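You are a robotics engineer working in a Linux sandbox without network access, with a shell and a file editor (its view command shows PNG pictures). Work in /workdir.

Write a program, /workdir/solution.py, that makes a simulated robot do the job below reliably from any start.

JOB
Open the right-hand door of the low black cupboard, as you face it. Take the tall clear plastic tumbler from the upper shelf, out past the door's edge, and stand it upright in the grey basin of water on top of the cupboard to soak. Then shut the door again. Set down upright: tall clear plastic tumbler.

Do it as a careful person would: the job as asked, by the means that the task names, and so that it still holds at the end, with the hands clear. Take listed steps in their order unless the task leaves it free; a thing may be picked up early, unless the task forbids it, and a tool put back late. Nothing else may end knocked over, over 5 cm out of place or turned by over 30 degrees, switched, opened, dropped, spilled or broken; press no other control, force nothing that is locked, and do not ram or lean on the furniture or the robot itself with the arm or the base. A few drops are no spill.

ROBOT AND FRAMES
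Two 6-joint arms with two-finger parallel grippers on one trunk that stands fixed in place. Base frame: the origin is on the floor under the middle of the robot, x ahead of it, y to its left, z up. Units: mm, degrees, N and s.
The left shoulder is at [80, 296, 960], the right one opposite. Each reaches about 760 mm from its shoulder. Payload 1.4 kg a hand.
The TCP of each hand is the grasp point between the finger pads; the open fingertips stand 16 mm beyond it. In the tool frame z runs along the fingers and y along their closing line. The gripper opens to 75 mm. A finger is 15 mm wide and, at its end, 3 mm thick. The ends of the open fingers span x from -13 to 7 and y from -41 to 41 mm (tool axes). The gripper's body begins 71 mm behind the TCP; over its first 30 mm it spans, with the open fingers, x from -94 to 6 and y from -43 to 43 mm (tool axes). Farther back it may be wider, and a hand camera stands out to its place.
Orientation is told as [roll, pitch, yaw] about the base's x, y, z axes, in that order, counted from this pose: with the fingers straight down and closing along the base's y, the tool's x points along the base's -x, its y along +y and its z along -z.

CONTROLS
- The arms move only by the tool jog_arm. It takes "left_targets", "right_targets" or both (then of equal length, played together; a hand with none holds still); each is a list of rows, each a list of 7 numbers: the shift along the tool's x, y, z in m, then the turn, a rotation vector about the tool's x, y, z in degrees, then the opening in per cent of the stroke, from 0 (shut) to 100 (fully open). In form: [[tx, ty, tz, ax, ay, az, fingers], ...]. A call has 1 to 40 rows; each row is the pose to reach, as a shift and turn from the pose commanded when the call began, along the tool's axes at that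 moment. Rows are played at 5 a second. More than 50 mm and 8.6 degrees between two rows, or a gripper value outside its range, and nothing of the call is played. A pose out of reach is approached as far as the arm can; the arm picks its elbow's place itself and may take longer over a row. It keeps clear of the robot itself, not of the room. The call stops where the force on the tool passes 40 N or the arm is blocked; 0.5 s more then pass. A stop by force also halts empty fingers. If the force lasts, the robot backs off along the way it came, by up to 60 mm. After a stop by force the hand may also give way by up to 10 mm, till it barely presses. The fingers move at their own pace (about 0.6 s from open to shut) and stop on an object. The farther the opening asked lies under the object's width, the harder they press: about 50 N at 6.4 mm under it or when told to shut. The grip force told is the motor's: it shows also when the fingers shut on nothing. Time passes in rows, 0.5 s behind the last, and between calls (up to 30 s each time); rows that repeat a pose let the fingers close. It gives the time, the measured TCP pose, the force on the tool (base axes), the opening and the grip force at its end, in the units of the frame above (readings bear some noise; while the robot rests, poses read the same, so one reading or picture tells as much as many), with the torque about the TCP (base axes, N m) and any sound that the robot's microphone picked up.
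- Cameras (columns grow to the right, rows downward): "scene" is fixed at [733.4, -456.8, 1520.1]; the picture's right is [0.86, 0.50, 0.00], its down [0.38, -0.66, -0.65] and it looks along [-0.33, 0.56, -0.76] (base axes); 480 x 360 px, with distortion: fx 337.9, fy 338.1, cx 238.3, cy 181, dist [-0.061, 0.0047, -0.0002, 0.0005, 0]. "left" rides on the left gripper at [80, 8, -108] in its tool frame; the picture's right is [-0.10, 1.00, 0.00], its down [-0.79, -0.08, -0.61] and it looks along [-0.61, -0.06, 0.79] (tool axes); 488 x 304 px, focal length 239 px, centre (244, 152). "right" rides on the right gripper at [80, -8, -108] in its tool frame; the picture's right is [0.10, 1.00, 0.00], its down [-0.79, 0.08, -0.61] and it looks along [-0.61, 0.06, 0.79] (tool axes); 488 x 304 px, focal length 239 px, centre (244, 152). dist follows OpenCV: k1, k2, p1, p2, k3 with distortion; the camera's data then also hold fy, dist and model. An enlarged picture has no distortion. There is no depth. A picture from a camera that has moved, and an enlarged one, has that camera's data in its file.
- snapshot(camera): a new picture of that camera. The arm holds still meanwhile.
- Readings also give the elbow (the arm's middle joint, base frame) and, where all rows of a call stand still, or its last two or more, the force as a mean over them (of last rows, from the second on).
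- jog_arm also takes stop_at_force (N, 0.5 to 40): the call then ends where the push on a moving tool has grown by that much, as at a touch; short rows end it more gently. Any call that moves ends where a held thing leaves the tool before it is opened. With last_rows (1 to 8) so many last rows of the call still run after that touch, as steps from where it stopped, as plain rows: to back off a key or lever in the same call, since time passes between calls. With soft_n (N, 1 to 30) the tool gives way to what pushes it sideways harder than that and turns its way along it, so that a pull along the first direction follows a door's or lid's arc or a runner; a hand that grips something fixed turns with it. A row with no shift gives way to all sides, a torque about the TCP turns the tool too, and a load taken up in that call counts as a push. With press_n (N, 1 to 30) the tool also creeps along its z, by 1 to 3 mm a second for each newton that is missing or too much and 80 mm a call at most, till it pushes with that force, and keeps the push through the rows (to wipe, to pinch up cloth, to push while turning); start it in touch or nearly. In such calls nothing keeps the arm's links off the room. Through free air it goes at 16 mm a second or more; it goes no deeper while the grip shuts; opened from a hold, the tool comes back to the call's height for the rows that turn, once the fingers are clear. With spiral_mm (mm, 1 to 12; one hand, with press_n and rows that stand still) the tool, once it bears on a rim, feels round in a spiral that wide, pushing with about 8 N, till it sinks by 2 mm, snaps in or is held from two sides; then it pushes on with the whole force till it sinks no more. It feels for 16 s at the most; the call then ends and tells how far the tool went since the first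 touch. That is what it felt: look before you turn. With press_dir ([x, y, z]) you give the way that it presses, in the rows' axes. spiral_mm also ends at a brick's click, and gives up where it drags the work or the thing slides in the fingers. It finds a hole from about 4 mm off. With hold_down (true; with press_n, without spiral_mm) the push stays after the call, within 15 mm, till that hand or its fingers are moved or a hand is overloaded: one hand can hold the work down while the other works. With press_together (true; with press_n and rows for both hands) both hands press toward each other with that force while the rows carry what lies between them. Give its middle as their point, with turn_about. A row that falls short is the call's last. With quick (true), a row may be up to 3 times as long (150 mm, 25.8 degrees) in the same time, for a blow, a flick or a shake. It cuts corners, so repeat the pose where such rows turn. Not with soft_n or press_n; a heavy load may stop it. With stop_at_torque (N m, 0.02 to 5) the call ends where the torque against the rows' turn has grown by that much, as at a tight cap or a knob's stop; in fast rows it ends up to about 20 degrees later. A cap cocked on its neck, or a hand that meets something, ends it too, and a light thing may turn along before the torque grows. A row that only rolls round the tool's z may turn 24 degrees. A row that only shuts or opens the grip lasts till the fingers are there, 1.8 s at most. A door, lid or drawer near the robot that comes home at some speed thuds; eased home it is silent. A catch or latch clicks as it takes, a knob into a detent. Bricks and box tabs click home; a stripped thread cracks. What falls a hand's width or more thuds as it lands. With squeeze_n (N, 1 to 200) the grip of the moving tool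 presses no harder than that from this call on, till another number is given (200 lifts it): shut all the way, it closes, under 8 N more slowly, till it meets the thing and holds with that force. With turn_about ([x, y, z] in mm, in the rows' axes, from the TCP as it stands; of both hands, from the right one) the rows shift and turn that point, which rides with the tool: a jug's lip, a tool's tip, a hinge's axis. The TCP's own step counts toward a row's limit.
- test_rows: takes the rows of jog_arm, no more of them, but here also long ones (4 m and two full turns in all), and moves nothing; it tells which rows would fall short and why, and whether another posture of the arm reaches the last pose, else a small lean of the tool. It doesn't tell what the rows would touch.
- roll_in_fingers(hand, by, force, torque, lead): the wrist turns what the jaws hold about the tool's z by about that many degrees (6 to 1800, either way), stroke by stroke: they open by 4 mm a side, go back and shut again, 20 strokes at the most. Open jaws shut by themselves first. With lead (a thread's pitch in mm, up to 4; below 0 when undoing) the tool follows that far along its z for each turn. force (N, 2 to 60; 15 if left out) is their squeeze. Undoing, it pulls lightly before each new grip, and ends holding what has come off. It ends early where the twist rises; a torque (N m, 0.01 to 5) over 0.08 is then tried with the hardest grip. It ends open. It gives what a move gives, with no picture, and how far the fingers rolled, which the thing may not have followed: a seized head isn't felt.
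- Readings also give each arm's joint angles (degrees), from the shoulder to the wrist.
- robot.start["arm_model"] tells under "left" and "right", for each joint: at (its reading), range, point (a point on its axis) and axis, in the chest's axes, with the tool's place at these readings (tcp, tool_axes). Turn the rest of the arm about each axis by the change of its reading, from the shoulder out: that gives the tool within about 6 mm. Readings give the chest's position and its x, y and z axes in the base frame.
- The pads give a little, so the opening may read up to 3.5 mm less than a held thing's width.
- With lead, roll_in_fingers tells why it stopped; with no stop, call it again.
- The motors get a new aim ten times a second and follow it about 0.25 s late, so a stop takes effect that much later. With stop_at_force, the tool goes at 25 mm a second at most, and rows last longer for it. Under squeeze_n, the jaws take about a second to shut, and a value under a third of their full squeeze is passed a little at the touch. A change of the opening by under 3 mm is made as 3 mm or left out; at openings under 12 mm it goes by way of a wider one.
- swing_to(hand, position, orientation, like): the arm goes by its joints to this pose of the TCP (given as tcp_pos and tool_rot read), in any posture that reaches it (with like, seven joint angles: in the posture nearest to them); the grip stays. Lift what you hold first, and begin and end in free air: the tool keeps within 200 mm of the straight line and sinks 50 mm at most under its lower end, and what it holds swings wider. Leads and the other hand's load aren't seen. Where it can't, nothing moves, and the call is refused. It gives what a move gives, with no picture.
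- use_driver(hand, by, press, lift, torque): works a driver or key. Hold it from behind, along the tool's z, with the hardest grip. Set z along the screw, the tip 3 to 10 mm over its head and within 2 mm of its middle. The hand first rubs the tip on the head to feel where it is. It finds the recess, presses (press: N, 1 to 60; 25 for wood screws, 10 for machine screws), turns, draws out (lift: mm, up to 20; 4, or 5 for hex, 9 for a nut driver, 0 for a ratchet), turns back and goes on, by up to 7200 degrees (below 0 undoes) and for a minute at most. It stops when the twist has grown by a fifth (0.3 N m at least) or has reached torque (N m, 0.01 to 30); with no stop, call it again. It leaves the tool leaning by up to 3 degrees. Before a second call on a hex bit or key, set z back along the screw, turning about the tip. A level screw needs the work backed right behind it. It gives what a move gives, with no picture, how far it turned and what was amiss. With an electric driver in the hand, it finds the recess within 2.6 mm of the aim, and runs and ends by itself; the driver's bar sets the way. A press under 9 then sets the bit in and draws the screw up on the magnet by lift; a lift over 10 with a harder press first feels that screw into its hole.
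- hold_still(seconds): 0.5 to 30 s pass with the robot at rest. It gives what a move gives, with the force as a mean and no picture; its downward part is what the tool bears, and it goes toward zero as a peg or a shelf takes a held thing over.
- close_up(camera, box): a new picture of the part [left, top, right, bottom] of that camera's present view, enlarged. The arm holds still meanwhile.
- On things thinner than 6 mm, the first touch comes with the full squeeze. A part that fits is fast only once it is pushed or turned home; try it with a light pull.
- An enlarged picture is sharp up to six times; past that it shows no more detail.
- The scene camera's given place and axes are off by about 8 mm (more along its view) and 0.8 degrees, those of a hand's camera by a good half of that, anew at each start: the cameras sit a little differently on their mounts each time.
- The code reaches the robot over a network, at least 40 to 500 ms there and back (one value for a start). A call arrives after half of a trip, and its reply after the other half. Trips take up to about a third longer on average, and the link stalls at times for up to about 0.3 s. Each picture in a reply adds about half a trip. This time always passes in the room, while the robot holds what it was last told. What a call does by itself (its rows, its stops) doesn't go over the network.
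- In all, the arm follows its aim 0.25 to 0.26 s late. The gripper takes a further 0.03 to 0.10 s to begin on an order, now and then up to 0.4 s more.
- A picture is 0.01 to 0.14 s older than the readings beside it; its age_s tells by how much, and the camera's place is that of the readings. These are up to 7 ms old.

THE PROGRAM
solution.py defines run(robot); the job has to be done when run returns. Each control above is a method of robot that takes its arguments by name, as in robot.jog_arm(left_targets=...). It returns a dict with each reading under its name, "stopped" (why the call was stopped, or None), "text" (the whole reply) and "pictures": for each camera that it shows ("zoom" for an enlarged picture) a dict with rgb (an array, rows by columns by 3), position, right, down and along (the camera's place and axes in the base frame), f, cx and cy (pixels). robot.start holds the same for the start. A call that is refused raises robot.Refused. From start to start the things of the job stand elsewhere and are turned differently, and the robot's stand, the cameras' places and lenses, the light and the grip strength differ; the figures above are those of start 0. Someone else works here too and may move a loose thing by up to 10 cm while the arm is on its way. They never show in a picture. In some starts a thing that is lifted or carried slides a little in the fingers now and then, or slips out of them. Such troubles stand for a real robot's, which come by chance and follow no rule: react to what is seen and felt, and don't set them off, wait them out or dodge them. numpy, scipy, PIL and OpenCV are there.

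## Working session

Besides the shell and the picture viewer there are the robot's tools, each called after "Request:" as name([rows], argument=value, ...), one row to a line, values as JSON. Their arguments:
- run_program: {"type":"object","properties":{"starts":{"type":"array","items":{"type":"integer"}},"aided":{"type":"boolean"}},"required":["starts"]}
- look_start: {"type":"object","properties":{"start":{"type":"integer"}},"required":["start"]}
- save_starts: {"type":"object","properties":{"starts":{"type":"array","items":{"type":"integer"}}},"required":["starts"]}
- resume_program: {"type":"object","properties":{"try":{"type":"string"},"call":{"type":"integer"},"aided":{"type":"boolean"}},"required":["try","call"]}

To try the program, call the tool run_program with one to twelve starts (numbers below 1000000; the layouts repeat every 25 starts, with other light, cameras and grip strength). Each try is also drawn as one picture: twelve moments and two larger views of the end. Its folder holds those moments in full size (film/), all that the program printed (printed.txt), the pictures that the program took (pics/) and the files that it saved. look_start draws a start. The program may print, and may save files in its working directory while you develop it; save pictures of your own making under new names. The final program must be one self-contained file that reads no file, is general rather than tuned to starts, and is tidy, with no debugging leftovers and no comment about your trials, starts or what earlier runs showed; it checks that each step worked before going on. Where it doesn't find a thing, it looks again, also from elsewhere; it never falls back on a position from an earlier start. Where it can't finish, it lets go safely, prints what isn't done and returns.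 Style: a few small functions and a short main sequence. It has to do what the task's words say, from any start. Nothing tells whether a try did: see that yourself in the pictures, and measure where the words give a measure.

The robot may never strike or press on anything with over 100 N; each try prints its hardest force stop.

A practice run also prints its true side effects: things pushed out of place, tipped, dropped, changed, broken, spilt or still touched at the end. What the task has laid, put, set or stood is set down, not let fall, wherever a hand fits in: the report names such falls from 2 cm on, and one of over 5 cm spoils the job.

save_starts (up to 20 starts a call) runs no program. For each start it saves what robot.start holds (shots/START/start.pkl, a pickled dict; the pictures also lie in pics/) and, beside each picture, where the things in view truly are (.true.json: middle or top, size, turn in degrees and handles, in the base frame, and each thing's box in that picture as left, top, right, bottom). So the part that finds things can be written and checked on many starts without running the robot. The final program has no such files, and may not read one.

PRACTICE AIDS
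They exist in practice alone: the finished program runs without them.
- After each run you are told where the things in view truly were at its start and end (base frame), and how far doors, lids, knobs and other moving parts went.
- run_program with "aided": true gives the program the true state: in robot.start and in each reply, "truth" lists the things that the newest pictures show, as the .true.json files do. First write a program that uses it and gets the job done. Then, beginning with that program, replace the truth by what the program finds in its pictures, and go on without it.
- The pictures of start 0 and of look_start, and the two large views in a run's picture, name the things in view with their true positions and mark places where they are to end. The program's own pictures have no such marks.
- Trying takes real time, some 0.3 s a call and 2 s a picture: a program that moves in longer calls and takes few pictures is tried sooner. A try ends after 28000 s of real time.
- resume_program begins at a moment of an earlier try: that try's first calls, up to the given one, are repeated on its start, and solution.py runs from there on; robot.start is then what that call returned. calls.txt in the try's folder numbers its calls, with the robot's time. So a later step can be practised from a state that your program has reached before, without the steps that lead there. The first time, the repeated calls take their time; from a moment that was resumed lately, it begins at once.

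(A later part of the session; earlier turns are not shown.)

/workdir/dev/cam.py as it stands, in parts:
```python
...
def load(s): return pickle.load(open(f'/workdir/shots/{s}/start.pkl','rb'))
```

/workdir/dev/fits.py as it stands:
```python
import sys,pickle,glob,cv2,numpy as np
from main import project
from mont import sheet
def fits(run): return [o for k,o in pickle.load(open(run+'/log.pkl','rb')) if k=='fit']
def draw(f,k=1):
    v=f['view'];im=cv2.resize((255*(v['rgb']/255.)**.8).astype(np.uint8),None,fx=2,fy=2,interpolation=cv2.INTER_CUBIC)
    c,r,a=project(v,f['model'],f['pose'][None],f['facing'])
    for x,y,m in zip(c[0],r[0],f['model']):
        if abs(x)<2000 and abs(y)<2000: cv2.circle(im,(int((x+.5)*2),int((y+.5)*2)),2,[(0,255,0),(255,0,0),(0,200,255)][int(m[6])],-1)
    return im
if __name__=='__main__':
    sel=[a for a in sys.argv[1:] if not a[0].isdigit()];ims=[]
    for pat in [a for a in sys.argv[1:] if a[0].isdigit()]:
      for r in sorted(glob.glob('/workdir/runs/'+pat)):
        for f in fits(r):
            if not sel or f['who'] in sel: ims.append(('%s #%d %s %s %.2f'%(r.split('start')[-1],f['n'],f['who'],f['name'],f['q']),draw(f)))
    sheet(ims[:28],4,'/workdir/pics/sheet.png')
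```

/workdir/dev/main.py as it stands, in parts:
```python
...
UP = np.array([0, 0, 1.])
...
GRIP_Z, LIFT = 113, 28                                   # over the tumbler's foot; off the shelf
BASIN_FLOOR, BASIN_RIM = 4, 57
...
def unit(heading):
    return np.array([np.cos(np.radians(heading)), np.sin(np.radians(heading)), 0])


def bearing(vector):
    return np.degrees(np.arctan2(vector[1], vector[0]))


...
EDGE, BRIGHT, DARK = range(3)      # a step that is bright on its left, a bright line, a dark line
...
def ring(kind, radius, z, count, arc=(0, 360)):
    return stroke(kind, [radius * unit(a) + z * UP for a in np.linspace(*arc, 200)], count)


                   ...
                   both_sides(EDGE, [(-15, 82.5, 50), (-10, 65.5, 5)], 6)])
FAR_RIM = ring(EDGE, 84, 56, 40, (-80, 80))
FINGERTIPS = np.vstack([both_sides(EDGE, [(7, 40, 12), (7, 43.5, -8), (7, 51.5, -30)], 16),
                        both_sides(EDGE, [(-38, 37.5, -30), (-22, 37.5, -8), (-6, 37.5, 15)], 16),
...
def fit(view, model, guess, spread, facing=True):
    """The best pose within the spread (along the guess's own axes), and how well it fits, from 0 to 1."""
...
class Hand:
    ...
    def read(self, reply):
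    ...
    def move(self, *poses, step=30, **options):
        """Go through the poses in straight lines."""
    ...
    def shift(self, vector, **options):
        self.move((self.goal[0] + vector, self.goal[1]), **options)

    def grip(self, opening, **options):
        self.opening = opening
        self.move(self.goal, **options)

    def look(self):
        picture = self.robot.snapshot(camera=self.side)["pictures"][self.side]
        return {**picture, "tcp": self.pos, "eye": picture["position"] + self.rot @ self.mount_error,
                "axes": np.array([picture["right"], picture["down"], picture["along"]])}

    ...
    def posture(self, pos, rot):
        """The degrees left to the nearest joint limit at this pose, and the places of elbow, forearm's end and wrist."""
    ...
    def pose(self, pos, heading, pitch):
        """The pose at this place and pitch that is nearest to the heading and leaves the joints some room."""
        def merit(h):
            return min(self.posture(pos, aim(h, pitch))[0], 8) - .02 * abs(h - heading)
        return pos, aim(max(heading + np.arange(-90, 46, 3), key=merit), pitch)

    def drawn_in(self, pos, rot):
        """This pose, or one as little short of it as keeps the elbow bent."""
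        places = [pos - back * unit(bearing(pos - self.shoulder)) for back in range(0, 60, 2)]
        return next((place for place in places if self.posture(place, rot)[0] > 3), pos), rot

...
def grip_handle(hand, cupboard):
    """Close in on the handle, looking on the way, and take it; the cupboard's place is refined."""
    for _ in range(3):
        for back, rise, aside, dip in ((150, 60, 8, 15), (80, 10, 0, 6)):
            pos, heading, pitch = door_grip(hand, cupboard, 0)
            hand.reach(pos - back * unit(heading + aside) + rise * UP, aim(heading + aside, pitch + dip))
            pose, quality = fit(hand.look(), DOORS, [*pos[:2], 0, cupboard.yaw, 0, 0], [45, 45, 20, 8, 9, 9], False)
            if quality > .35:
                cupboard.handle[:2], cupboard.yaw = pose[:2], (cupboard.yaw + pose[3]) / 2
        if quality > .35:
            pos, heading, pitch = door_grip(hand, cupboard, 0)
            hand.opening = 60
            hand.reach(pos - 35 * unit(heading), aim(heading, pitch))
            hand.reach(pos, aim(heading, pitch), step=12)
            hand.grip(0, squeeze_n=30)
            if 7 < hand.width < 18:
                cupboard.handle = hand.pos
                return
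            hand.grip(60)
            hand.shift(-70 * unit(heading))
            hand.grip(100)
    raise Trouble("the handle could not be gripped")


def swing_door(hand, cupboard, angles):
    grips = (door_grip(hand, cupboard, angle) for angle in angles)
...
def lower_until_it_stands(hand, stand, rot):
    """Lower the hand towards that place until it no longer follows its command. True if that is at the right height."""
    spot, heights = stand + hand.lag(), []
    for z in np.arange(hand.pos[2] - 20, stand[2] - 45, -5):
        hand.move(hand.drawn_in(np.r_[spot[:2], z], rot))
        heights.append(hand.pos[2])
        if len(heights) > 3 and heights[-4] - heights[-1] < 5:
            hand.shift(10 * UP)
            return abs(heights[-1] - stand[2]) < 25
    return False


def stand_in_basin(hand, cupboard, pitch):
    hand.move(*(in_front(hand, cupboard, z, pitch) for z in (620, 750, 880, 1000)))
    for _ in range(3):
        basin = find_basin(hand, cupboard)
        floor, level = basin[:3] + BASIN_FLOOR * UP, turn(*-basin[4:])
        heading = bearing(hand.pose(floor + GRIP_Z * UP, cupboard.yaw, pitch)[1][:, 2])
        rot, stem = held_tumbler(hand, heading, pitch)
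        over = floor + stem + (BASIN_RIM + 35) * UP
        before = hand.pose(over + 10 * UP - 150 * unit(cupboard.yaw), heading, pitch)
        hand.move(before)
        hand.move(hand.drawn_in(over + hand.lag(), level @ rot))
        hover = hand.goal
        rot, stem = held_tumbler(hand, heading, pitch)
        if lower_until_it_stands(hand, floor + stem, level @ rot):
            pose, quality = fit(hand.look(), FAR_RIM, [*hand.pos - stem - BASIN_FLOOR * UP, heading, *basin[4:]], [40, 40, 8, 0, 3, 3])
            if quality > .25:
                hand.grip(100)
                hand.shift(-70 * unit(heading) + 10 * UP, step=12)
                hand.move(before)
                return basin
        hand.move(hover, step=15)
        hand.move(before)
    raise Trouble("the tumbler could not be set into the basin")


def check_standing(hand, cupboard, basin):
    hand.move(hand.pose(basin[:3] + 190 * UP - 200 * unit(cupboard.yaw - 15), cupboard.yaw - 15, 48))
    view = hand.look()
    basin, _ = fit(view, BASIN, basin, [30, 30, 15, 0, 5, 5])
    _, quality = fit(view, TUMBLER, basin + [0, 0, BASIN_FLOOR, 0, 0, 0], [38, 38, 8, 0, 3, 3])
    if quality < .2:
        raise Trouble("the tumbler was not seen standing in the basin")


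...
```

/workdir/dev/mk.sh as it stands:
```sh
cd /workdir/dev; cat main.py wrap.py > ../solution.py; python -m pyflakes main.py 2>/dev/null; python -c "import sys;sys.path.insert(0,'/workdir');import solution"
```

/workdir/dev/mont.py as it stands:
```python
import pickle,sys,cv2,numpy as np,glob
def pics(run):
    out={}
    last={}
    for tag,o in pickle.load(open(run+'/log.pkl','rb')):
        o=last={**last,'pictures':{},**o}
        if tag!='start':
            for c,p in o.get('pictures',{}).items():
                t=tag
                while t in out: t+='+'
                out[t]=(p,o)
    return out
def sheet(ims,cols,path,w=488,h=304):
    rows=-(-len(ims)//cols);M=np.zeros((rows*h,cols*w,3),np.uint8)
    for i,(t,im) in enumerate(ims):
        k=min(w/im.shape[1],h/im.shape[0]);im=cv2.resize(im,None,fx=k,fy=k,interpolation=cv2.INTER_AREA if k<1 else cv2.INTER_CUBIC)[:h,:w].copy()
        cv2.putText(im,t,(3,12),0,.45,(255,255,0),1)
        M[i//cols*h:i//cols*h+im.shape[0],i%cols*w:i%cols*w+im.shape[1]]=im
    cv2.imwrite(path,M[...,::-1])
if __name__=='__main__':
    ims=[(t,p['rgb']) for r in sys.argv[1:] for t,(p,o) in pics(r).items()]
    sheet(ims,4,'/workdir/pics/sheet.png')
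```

```bash
cd /workdir/runs; sed -n '28,200p' 014_start9/notes.txt | cut -c1-150; cat 014_start*/printed.txt; grep -h "fit" 014_start{7,16,6}/notes.txt | cut -c1-130
```

```text
 27 close_in       t44 l [492. 159. 556.] hd 44 pt 16 err [ 2. -3.  3.] 1 F [-4.  2.  7.] w 75.2  
    fit close_in ['TUMBLER'] q 0.56 [550.6 210.2 447.2  44.2  -2.1  -2.1] -guess [ 2. -0.  2.]
 29 close_in       t47 l [516. 181. 562.] hd 45 pt 15 err [ 0. -1.  4.] 1 F [-4.  1.  4.] w 75.2  
    fit close_in ['TUMBLER'] q 0.35 [551.  209.9 448.   44.2  -1.5  -2.1] -guess [ 0. -0.  1.]
 31 close_in       t49 l [533. 192. 560.] hd 45 pt 15 err [ 0. -1.  3.] 0 F [-4.  0.  4.] w 75.2  
    fit close_in ['TUMBLER'] q 0.56 [548.6 207.4 445.1  44.2  -1.3  -3. ] -guess [-2. -2. -3.]
 33 close_in       t51 l [546. 204. 559.] hd 45 pt 15 err [ 0. -2.  4.] 0 F [-4.  0.  5.] w 75.2  
    fit close_in ['TUMBLER'] q 0.59 [546.8 205.  443.4  44.2  -1.7  -3.8] -guess [-2. -2. -2.]
 35 take_tumbler   t54 l [547. 204. 558.] hd 45 pt 16 err [ 1. -2.  3.] 0 F [-2.  0.  2.] w 56.8  
 36 take_tumbler   t55 l [540. 207. 576.] hd 45 pt 16 err [-5.  1. -7.] 1 F [ 3. -1. -6.] w 56.8  
 37 take_tumbler   t59 l [461. 139. 576.] hd 47 pt 31 err [-5.  5. -7.] 1 F [ 2.  0. -3.] w 56.0  
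 38 stand_in_basin t64 l [449.  52. 990.] hd 39 pt 17 err [ -1.   1. -11.] 2 F [ 1. -7. -2.] w 55.6  
 39 find_basin     t67 l [518.  79. 979.] hd -6 pt 50 err [-3.  0. -2.] 0 F [-5.  3. -4.] w 55.6  
    fit find_basin ['BASIN'] q 0.73 [782.  236.9 799.7  44.2  -0.9  -2.6] -guess [103. -65.  -1.]
    fit held_tumbler ['TUMBLER'] q 0.38 [524.5  81.  873.8  11.2  -0.1  -1.6] -guess [7. 2. 7.]
 42 stand_in_basin t71 l [ 663.  128. 1006.] hd 11 pt 17 err [-4. -3. -6.] 2 F [-7.  3. -1.] w 55.6  
 43 stand_in_basin t73 l [ 767.  237. 1003.] hd 12 pt 17 err [-3. -1. -3.] 1 F [-12.   1.  -2.] w 55.6  
    fit held_tumbler ['TUMBLER'] q 0.46 [765.3 236.6 895.9  11.2  -0.3   2.6] -guess [-2. -1.  6.]
 45 lower_until_it t75 l [762. 238. 980.] hd 12 pt 22 err [-2. -2. -3.] 1 F [-11.   1.  -3.] w 55.6  
 46 lower_until_it t76 l [763. 238. 981.] hd 12 pt 21 err [-2. -2.  2.] 0 F [-11.   1.  -1.] w 55.6  
 47 lower_until_it t77 l [763. 238. 974.] hd 12 pt 22 err [-3. -2.  0.] 1 F [-5. -0. -0.] w 55.6  
 48 lower_until_it t78 l [764. 238. 969.] hd 12 pt 22 err [-4. -1.  0.] 1 F [-4.  0.  0.] w 55.6  
 49 lower_until_it t79 l [764. 238. 963.] hd 12 pt 22 err [-4. -2.  0.] 1 F [-2.  0. -0.] w 55.6  
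 50 lower_until_it t80 l [766. 238. 959.] hd 12 pt 22 err [-4. -1.  1.] 1 F [-3.  1.  0.] w 55.6  
 51 lower_until_it t81 l [768. 238. 947.] hd 12 pt 23 err [-5. -1. -7.] 2 F [-9.  2. -2.] w 55.6  
 52 lower_until_it t82 l [769. 238. 948.] hd 12 pt 22 err [-3. -1. -1.] 1 F [-4.  0.  0.] w 55.6  
 53 lower_until_it t83 l [770. 238. 942.] hd 12 pt 22 err [-5. -1. -1.] 1 F [-11.   1.  -0.] w 55.6  
 54 lower_until_it t84 l [771. 238. 943.] hd 12 pt 21 err [-3. -1.  5.] 0 F [ 0. -1.  1.] w 55.6  
 55 lower_until_it t85 l [770. 238. 942.] hd 12 pt 22 err [-4. -1. -6.] 1 F [ 2. -1. -1.] w 55.6  
 56 stand_in_basin t87 l [768. 237. 987.] hd 11 pt 19 err [ -2.  -1. -20.] 2 F [15. -3. -1.] w 55.6  
 57 stand_in_basin t89 l [667. 129. 993.] hd 11 pt 18 err [ -1.  -1. -18.] 3 F [ 8. -3. -0.] w 55.6  
 58 find_basin     t91 l [519.  82. 968.] hd -4 pt 51 err [ -2.   4. -14.] 2 F [ 4. -0. -2.] w 55.6  
    fit find_basin ['BASIN'] q 0.66 [780.4 235.2 798.6  44.2  -0.2  -1.6] -guess [101. -67.  -2.]
    fit held_tumbler ['TUMBLER'] q 0.45 [520.9  83.2 856.8  14.2  -0.8   0.9] -guess [2. 1. 2.]
 61 stand_in_basin t95 l [ 664.  130. 1010.] hd 14 pt 18 err [-7. -0. -6.] 2 F [-12.   4.  -2.] w 55.6  
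 62 stand_in_basin t97 l [ 757.  239. 1016.] hd 15 pt 19 err [-2.  3.  5.] 0 F [-5.  0.  1.] w 55.6  
    fit held_tumbler ['TUMBLER'] q 0.35 [762.9 239.  908.4  14.2   1.3   0.1] -guess [ 6. -0.  6.]
 64 lower_until_it t99 l [763. 238. 996.] hd 15 pt 18 err [-3.  4. -0.] 1 F [-1.  1.  2.] w 55.6  
 65 lower_until_it t100 l [765. 237. 991.] hd 14 pt 18 err [-3.  3.  0.] 1 F [ 4. -0.  1.] w 55.6  
 66 lower_until_it t101 l [768. 237. 980.] hd 15 pt 19 err [-3.  3. -6.] 1 F [-8.  1. -2.] w 55.6  
 67 lower_until_it t102 l [768. 235. 977.] hd 14 pt 18 err [-3.  1. -4.] 1 F [ 5. -0. -0.] w 55.6  
 68 lower_until_it t103 l [769. 235. 972.] hd 14 pt 18 err [-3.  1. -4.] 1 F [-11.   2.  -2.] w 55.6  
 69 lower_until_it t104 l [771. 235. 966.] hd 14 pt 19 err [-4.  2. -5.] 2 F [-7.  1. -1.] w 55.6  
 70 lower_until_it t105 l [772. 234. 969.] hd 14 pt 18 err [-2.  1.  4.] 1 F [ 7. -1.  1.] w 55.6  
 71 lower_until_it t106 l [773. 234. 958.] hd 14 pt 19 err [-3.  1. -3.] 1 F [-4.  1. -0.] w 55.6  
 72 lower_until_it t107 l [775. 234. 957.] hd 14 pt 18 err [-1.  1.  1.] 1 F [-12.   2.  -0.] w 55.6  
 73 lower_until_it t108 l [775. 234. 957.] hd 14 pt 18 err [-1.  1.  6.] 1 F [0. 0. 2.] w 55.6  
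 74 lower_until_it t109 l [774. 234. 946.] hd 14 pt 18 err [-2.  1.  0.] 1 F [ 8. -1.  1.] w 55.6  
 75 lower_until_it t110 l [775. 234. 944.] hd 14 pt 18 err [-1.  1.  4.] 1 F [ 9. -2.  2.] w 55.6  
 76 lower_until_it t111 l [775. 233. 937.] hd 14 pt 18 err [-2.  0.  1.] 1 F [1. 0. 2.] w 55.6  
 77 lower_until_it t112 l [775. 234. 936.] hd 14 pt 18 err [-1.  1.  5.] 1 F [ 1. -0.  1.] w 55.6  
 78 lower_until_it t113 l [774. 234. 928.] hd 14 pt 18 err [-2.  1.  2.] 1 F [0. 1. 2.] w 55.6  
 79 lower_until_it t114 l [775. 233. 924.] hd 14 pt 18 err [-1.  1.  4.] 1 F [ 7. -2.  1.] w 55.2  
 80 lower_until_it t115 l [775. 233. 918.] hd 14 pt 18 err [-1.  1.  2.] 1 F [-4.  2.  1.] w 55.6  
 81 lower_until_it t116 l [775. 233. 915.] hd 14 pt 18 err [-1. -0.  4.] 1 F [6. 0. 2.] w 55.6  
 82 lower_until_it t117 l [776. 234. 913.] hd 14 pt 17 err [-0.  1.  7.] 0 F [ 0. -0.  2.] w 55.6  
 83 lower_until_it t118 l [776. 233. 910.] hd 14 pt 17 err [0. 0. 9.] 1 F [-1.  0.  2.] w 55.6  
 84 lower_until_it t119 l [778. 233. 910.] hd 14 pt 16 err [ 1. -0. 14.] 1 F [-5.  2.  1.] w 55.6  
 85 lower_until_it t120 l [779. 232. 910.] hd 14 pt 16 err [ 3. -1. 19.] 2 F [ 1. -0.  2.] w 55.6  
 86 lower_until_it t121 l [779. 232. 910.] hd 14 pt 16 err [ 3. -0.  9.] 2 F [-4.  1. -0.] w 55.6  
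    fit stand_in_basin ['FAR_RIM'] q 0.88 [778.7 234.3 791.4  14.2  -0.9  -2.2] -guess [-7.  2. -7.]
 88 stand_in_basin t123 l [778. 233. 907.] hd 14 pt 17 err [2. 0. 6.] 1 F [-3.  1.  0.] w 75.2  
 89 stand_in_basin t125 l [709. 217. 899.] hd 15 pt 18 err [  0.   1. -12.] 1 F [10. -2. -2.] w 75.2  
 90 stand_in_basin t126 l [ 671.  130. 1002.] hd 14 pt 17 err [  0.   0. -13.] 1 F [ 3. -0. -2.] w 75.2  
 91 check_standing t129 l [605. 137. 992.] hd 11 pt 47 err [-1. -1.  3.] 1 F [-11.   5.  -3.] w 75.2  
    fit check_standing ['BASIN'] q 0.80 [779.9 237.  794.4  44.2  -1.2  -2. ] -guess [-1.  2. -4.]
    fit check_standing ['TUMBLER'] q 0.34 [805.4 242.8 795.8  44.2  -2.2  -2.9] -guess [26.  6. -3.]
 93 run            t134 l [ 331.  248. 1114.] hd 10 pt 58 err [ 1. -2. -6.] 0 F [-1.  0. -4.] w 75.2  
 94 shut_door      t140 r [412. 177. 680.] hd 63 pt 22 err [-1. -3. -1.] 2 F [-0. -1.  2.] w 12.0  
 95 shut_door      t141 r [421. 191. 680.] hd 60 pt 21 err [-1. -2. -1.] 2 F [ 0. -2.  1.] w 12.0  
 96 shut_door      t142 r [423. 193. 680.] hd 59 pt 21 err [-1. -2. -1.] 2 F [-1. -3.  3.] w 12.0  
 97 shut_door      t143 r [425. 196. 680.] hd 59 pt 21 err [-2. -2. -1.] 2 F [ 0. -3.  3.] w 12.0  ['heard: click']
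 98 shut_door      t144 r [427. 198. 681.] hd 59 pt 21 err [-2. -2. -0.] 2 F [-4. -6.  4.] w 12.0  
 99 let_go_of_hand t145 r [427. 198. 681.] hd 59 pt 21 err [-0. -0.  0.] 2 F [2. 1. 0.] w 12.0  
100 let_go_of_hand t146 r [428. 198. 681.] hd 58 pt 21 err [ 1. -0. -0.] 1 F [ 3.  1. -1.] w 44.8  
101 let_go_of_hand t148 r [378. 120. 688.] hd 58 pt 21 err [-3. -2. -8.] 1 F [ 2.  2. -3.] w 44.8  
    fit find_cupboard ['DOORS'] q 0.57 [357.8 258.4  -0.9  42.9   2.   -3.7] -guess [-112.   29.   -1.]
    fit grip_handle ['DOORS'] q 0.62 [359.9 266.9  -8.6  45.5   2.7  -2.7] -guess [ 2.  8. -9.]
    fit grip_handle ['DOORS'] q 0.59 [361.8 260.4 -12.8  44.7   2.2  -2.1] -guess [  2.  -7. -13.]
    fit find_basin ['BASIN'] q 0.75 [626.1 238.4 802.3  44.3   1.6   0.5] -guess [  12. -123.   -1.]
    fit calibrate ['FINGERTIPS'] q 0.86 [382.5 113.1 616.5   0.   -0.   -0. ] -guess [-0.  4. -0.]
    fit find_tumbler ['TUMBLER'] q 0.58 [423.5 343.7 450.6  44.3   3.5  -0.4] -guess [-161.   52.   -2.]
    fit close_in ['TUMBLER'] q 0.60 [422.4 344.3 449.8  44.3   3.   -0.1] -guess [-1.  1. -1.]
    fit close_in ['TUMBLER'] q 0.72 [423.3 347.5 451.3  44.3   2.9   0.3] -guess [1. 3. 1.]
    fit close_in ['TUMBLER'] q 0.53 [422.8 348.8 450.9  44.3   2.9   0.2] -guess [-0.  1. -0.]
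    fit close_in ['TUMBLER'] q 0.67 [423.  344.  449.   44.3   2.6   0.4] -guess [ 0. -5. -2.]
    fit close_in ['TUMBLER'] q 0.63 [422.9 341.3 447.1  44.3   1.9   0.6] -guess [-0. -3. -2.]
    fit find_basin ['BASIN'] q 0.67 [624.  237.9 803.9  44.3   1.7   0.2] -guess [  10. -124.    1.]
    fit held_tumbler ['TUMBLER'] q 0.47 [455.  143.  872.2  44.3  -2.4   2.1] -guess [3. 5. 4.]
    fit held_tumbler ['TUMBLER'] q 0.52 [615.1 227.  895.5  44.3  -3.2   4. ] -guess [-2. -3. -1.]
    fit stand_in_basin ['FAR_RIM'] q 0.85 [628.3 233.5 802.1  44.3   1.8   0.2] -guess [-5. -5. -0.]
    fit check_standing ['BASIN'] q 0.77 [624.7 237.8 803.5  44.3   2.4   0.3] -guess [ 1. -0. -0.]
    fit check_standing ['TUMBLER'] q 0.33 [647.9 246.2 803.7  44.3   2.3   0.1] -guess [23.  8. -4.]
    fit find_cupboard ['DOORS'] q 0.60 [361.9 338.1   5.   43.   -0.9   0.5] -guess [-108.  109.    5.]
    fit grip_handle ['DOORS'] q 0.72 [350.9 338.2   3.6  44.2  -2.3   0.6] -guess [-11.   0.   4.]
    fit grip_handle ['DOORS'] q 0.59 [348.8 335.7   6.1  44.   -2.5  -0.1] -guess [-2. -3.  6.]
    fit find_basin ['BASIN'] q 0.79 [607.  295.3 805.9  46.    1.9   2.3] -guess [  16. -149.    5.]
    fit calibrate ['FINGERTIPS'] q 0.88 [366.3 180.1 607.2   0.    0.    0. ] -guess [-1. -3. -1.]
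    fit find_tumbler ['TUMBLER'] q 0.31 [610.8 256.4 454.9  46.    2.2   1.9] -guess [  47. -117.    5.]
    fit find_tumbler ['TUMBLER'] q 0.36 [609.7 261.8 462.8  46.    3.2   0.6] -guess [  46. -112.   13.]
    fit close_in ['TUMBLER'] q 0.47 [609.9 260.  459.9  46.    4.1   1.3] -guess [ 0. -2. -3.]
    fit close_in ['TUMBLER'] q 0.32 [613.5 263.7 464.2  46.    3.7   2.2] -guess [4. 4. 4.]
    fit close_in ['TUMBLER'] q 0.66 [606.9 257.3 458.4  46.    2.4   3.3] -guess [-7. -6. -6.]
    fit close_in ['TUMBLER'] q 0.72 [604.8 255.4 458.   46.    2.9   3.1] -guess [-2. -2. -0.]
    fit close_in ['TUMBLER'] q 0.57 [605.1 255.7 457.9  46.    2.5   3.2] -guess [ 0.  0. -0.]
    fit find_basin ['BASIN'] q 0.63 [607.2 299.5 804.8  46.    1.4   2.1] -guess [  16. -145.    4.]
    fit held_tumbler ['TUMBLER'] q 0.42 [441.9 223.2 864.6  46.   -1.6   1.3] -guess [7. 9. 4.]
    fit held_tumbler ['TUMBLER'] q 0.28 [606.  294.6 897.3  46.   -2.5   1.3] -guess [7. 7. 2.]
    fit stand_in_basin ['FAR_RIM'] q 0.88 [619.3 301.  807.6  46.    1.8   2.8] -guess [ 7.  2. -5.]
    fit check_standing ['BASIN'] q 0.68 [607.2 299.7 804.5  46.    1.6   2.4] -guess [-0.  0. -0.]
    fit check_standing ['TUMBLER'] q 0.34 [630.2 305.3 806.1  46.    1.9   2.2] -guess [23.  6. -2.]
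    fit find_cupboard ['DOORS'] q 0.61 [436.  207.   13.4  42.5  -0.4   2.8] -guess [-33. -22.  13.]
    fit grip_handle ['DOORS'] q 0.65 [424.8 203.8   8.3  45.1  -2.8   3.4] -guess [-11.  -3.   8.]
    fit grip_handle ['DOORS'] q 0.62 [421.  203.5  11.8  44.   -3.5   2.6] -guess [-4. -0. 12.]
    fit find_basin ['BASIN'] q 0.72 [784.  240.1 800.5  45.    0.2   0.2] -guess [118. -68.  -1.]
    fit calibrate ['FINGERTIPS'] q 0.85 [446.1  56.5 614.   -0.   -0.2   0.1] -guess [6. 5. 0.]
    fit find_tumbler ['TUMBLER'] q 0.53 [550.2 215.6 450.8  45.    1.2  -1.8] -guess [-88. -22.  -0.]
    fit close_in ['TUMBLER'] q 0.44 [553.3 222.7 455.1  45.    1.3  -1.7] -guess [3. 7. 4.]
    fit close_in ['TUMBLER'] q 0.33 [550.7 223.1 457.1  45.    1.4  -1.4] -guess [-3.  0.  2.]
    fit close_in ['TUMBLER'] q 0.53 [546.3 219.9 455.5  45.    2.9  -0.8] -guess [-4. -3. -2.]
    fit close_in ['TUMBLER'] q 0.51 [546.3 220.8 456.3  45.    3.2  -1.2] -guess [0. 1. 1.]
    fit close_in ['TUMBLER'] q 0.57 [543.1 217.9 452.3  45.    2.4  -1.7] -guess [-3. -3. -4.]
    fit find_basin ['BASIN'] q 0.75 [792.1 239.5 802.7  45.    0.2   0.3] -guess [126. -69.   1.]
    fit held_tumbler ['TUMBLER'] q 0.46 [508.1  81.8 866.1   9.    0.3   0.6] -guess [-0. -1. -4.]
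    fit held_tumbler ['TUMBLER'] q 0.42 [778.1 243.6 904.9   9.   -0.1  -0.6] -guess [-0. -0. -2.]
    fit stand_in_basin ['FAR_RIM'] q 0.82 [832.7 213.  806.8   9.   -3.   -0. ] -guess [ 36. -27.  -6.]
    fit check_standing ['BASIN'] q 0.76 [788.2 242.2 803.8  45.   -0.3   0.6] -guess [-4.  3.  1.]
    fit check_standing ['TUMBLER'] q 0.22 [816.9 238.2 806.3  45.   -0.2   0.9] -guess [29. -4. -1.]
```

```bash
cd /workdir/dev; python fits.py '014*' stand_in_basin check_standing; cd ../runs; for s in 7 16 6; do grep -h "lower_until" 014_start$s/notes.txt | sed 's/.*\(\[ *[0-9]*\. *[0-9]*\. *[0-9]*\.\]\) hd.*err \(\[[^]]*\]\).*/\2/' | awk '{printf "%s ",$NF}'; echo; done; grep -h -A12 "plan" 014_start7/notes.txt | cut -c1-140
```

```text
-2.] 4.] 3.] 3.] 4.] 4.] 4.] 5.] 4.] 4.] 5.] 3.] 6.] 5.] 5.] 8.] 10.] 15.] 20.] 11.] 
0.] 0.] -2.] -1.] -0.] -1.] -1.] -1.] -0.] -0.] 1.] 2.] 1.] 3.] 8.] 13.] 4.] 
3.] -4.] 1.] -1.] 4.] 2.] -1.] -0.] 3.] -1.] 2.] 4.] 2.] 5.] 7.] 6.] 12.] 17.] 21.] 12.] 
    plan [77.3 20.   5. ] local [ 61. 370. 447.] hinge [638.  36.   3.] yaw 44.3
 25 close_in       t41 l [406. 218. 578.] hd 67 pt 36 err [ 3. -4.  3.] 1 F [ 0. -0.  2.] w 75.0  
    fit close_in ['TUMBLER'] q 0.60 [422.4 344.3 449.8  44.3   3.   -0.1] -guess [-1.  1. -1.]
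 27 close_in       t43 l [411. 270. 563.] hd 67 pt 24 err [ 4. -4.  3.] 1 F [-2. -1.  2.] w 75.0  
    fit close_in ['TUMBLER'] q 0.72 [423.3 347.5 451.3  44.3   2.9   0.3] -guess [1. 3. 1.]
 29 close_in       t46 l [419. 303. 565.] hd 76 pt 23 err [ 4. -3.  3.] 1 F [-0. -1.  3.] w 75.0  
    fit close_in ['TUMBLER'] q 0.53 [422.8 348.8 450.9  44.3   2.9   0.2] -guess [-0.  1. -0.]
 31 close_in       t48 l [415. 324. 557.] hd 77 pt 23 err [-3. -3. -3.] 0 F [ 2. -4. -5.] w 75.0  
    fit close_in ['TUMBLER'] q 0.67 [423.  344.  449.   44.3   2.6   0.4] -guess [ 0. -5. -2.]
 33 close_in       t50 l [426. 341. 560.] hd 77 pt 24 err [-4. -1. -5.] 1 F [ 2. -2. -4.] w 75.0  
    fit close_in ['TUMBLER'] q 0.63 [422.9 341.3 447.1  44.3   1.9   0.6] -guess [-0. -3. -2.]
 35 take_tumbler   t54 l [426. 342. 562.] hd 77 pt 23 err [-4.  0. -4.] 1 F [-1. -1. -0.] w 55.5  
 36 take_tumbler   t56 l [427. 341. 588.] hd 77 pt 23 err [-3. -0. -5.] 1 F [ 2. -2. -4.] w 55.5  
```

View /workdir/pics/sheet.png

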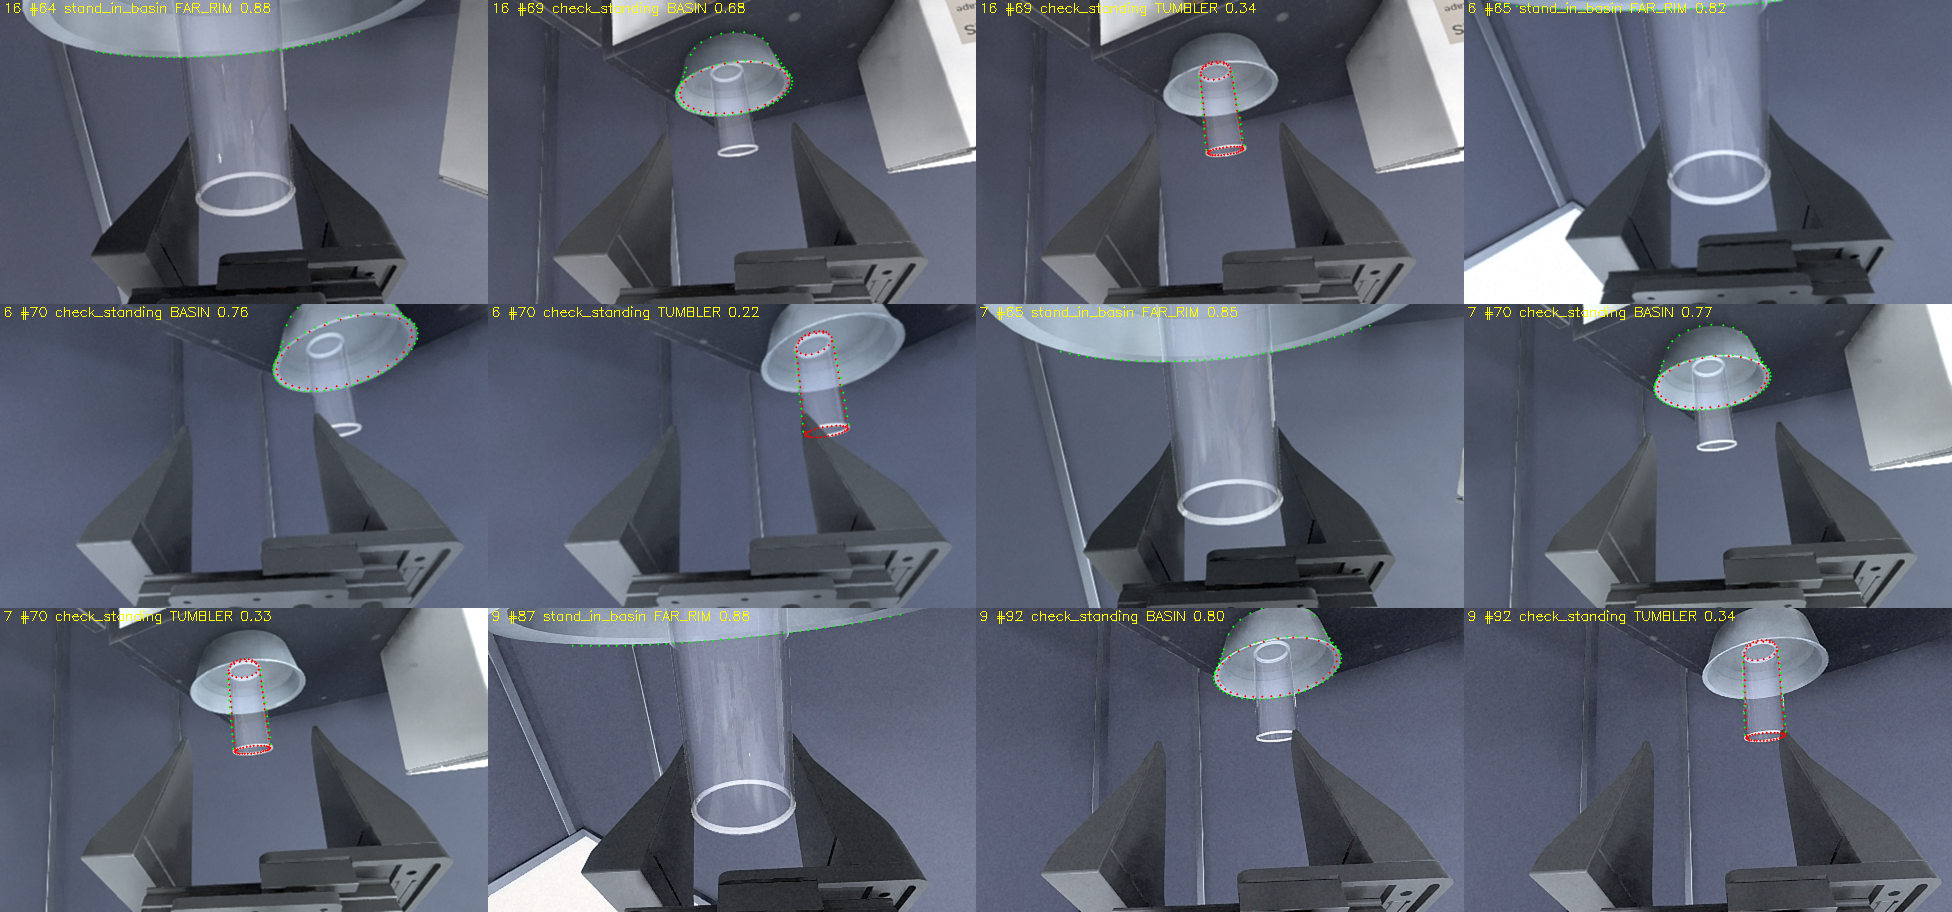

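```bash
cd /workdir/dev; python - <<'E'
s=open('main.py').read()
s=s.replace('''FAR_RIM = ring(EDGE, 84, 56, 40, (-80, 80))
''','')
s=s.replace('''        if len(heights) > 3 and heights[-4] - heights[-1] < 5:
''','''        if len(heights) > 3 and heights[-4] - heights[-1] < 5 and heights[-1] - z > 12:
''')
s=s.replace('''            pose, quality = fit(hand.look(), FAR_RIM, [*hand.pos - stem - BASIN_FLOOR * UP, heading, *basin[4:]], [40, 40, 8, 0, 3, 3])
            if quality > .25:
                hand.grip(100)
                hand.shift(-70 * unit(heading) + 10 * UP, step=12)
                hand.move(before)
                return basin
''','''            hand.grip(100)
            hand.shift(-70 * unit(heading) + 20 * UP, step=12)
            hand.move(before)
            return basin
''')
s=s.replace('''        heading = bearing(hand.pose(floor + GRIP_Z * UP, cupboard.yaw, pitch)[1][:, 2])
''','''        heading = bearing(hand.pose(floor + (BASIN_RIM + GRIP_Z) * UP, cupboard.yaw, pitch)[1][:, 2])
''')
s=s.replace('''self.posture(place, rot)[0] > 3), pos), rot''','''self.posture(place, rot)[0] > 4), pos), rot''')
s=s.replace('''    hand.move(hand.pose(basin[:3] + 190 * UP - 200 * unit(cupboard.yaw - 15), cupboard.yaw - 15, 48))
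''','''    hand.move(hand.pose(basin[:3] + 235 * UP - 215 * unit(cupboard.yaw - 20), cupboard.yaw - 20, 50))
''')
open('main.py','w').write(s)
E
sh mk.sh
cat > rep.py <<'E'
"""compact report of runs"""
import sys,glob,pickle,re,numpy as np
np.set_printoptions(suppress=True,precision=0,linewidth=220)
for pat in sys.argv[1:]:
  for r in sorted(glob.glob('/workdir/runs/'+pat),key=lambda r:(r.split('/')[-1][:3],int(r.split('start')[-1]))):
    L=pickle.load(open(r+'/log.pkl','rb'));N=open(r+'/notes.txt').read().split('\n')
    q={}
    for k,o in L:
        if k=='fit': q.setdefault(o['who'][:6]+o['name'][0],[]).append('%.0f'%(100*o['q']))
    print(r.split('/')[-1],' '.join(k+':'+','.join(v) for k,v in q.items()))
    for l in N:
        if 'plan' in l or 'STOP' in l or 'out of' in l or 'thud' in l: print('     ',re.sub(' +',' ',l)[:220])
    seen=[]
    for k,o in L:
        if k=='fit' and o['truth'] and o['who'] in('find_basin','find_tumbler','close_in','find_cupboard'):
            for t in o['truth']:
                if t['name']=='tall tumbler' and t['centre'][2]<700 and (not seen or np.abs(np.subtract(seen[-1][1],t['centre'])).max()>2): seen.append((o['n'],t['centre']))
    if seen: print('      tumbler',seen)
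    w=[o['left_gripper_width'] for k,o in L if k=='jog_arm' and 40<o['left_gripper_width']<70]
    if w: print('      width %.1f..%.1f'%(min(w),max(w)),'stems',[round(o['view']['tcp'][2]-o['pose'][2]) for k,o in L if k=='fit' and o['who']=='held_tumbler'],'tilts',[o['pose'][4:].round().tolist() for k,o in L if k=='fit' and o['who']=='held_tumbler'])
    p=open(r+'/printed.txt').read().strip()
    if p: print('      PRINTED',p[-300:])
E
python rep.py '014*'
```

```text
014_start6 find_cD:61 grip_hD:65,62 find_bB:72,75 calibrF:85 find_tT:53 close_T:44,33,53,51,57 held_tT:46,42 stand_F:82 check_B:76 check_T:22
       plan [45. 12. 0.] local [ 62. 267. 449.] hinge [695. -17. 2.] yaw 45.0
      tumbler [(24, [546.0, 218.0, 519.0])]
      width 56.6..56.6 stems [117, 115] tilts [[0.0, 1.0], [-0.0, -1.0]]
014_start7 find_cD:57 grip_hD:62,59 find_bB:75,67 calibrF:86 find_tT:58 close_T:60,72,53,67,63 held_tT:47,52 stand_F:85 check_B:77 check_T:33
       plan [77.3 20. 5. ] local [ 61. 370. 447.] hinge [638. 36. 3.] yaw 44.3
      tumbler [(24, [423.0, 340.0, 519.0])]
      width 54.8..55.5 stems [109, 114] tilts [[-2.0, 2.0], [-3.0, 4.0]]
014_start9 find_cD:65 grip_hD:53,51 find_bB:75,73,66 calibrF:85 find_tT:53 close_T:61,56,35,56,59 held_tT:38,46,45,35 stand_F:88 check_B:80 check_T:34
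       plan [44.2 16. 0. ] local [ 64. 276. 454.] hinge [703. -23. 1.] yaw 44.2
      tumbler [(24, [545.0, 204.0, 519.0])]
      width 55.2..56.8 stems [106, 107, 111, 107] tilts [[-0.0, -2.0], [-0.0, 3.0], [-1.0, 1.0], [1.0, 0.0]]
014_start16 find_cD:60 grip_hD:72,59 find_bB:79,63 calibrF:88 find_tT:31,36 close_T:47,32,66,72,57 held_tT:42,28 stand_F:88 check_B:68 check_T:34
       25 find_tumbler t37 l [340. 216. 613.] hd 18 pt 42 err [ 6. -5. 2.] 3 F [-1. -2. 2.] w 75.1 ["left hand out of reach, approached as far as the arm can: row 7 (row 7: the arm would meet the robot's body; short by 4.0 mm 
       plan [46. 20. 0.] local [ 91. 110. 462.] hinge [625. 120. 1.] yaw 46.0
      tumbler [(24, [607.0, 257.0, 519.0])]
      width 55.9..56.4 stems [109, 111] tilts [[-2.0, 1.0], [-2.0, 1.0]]
```

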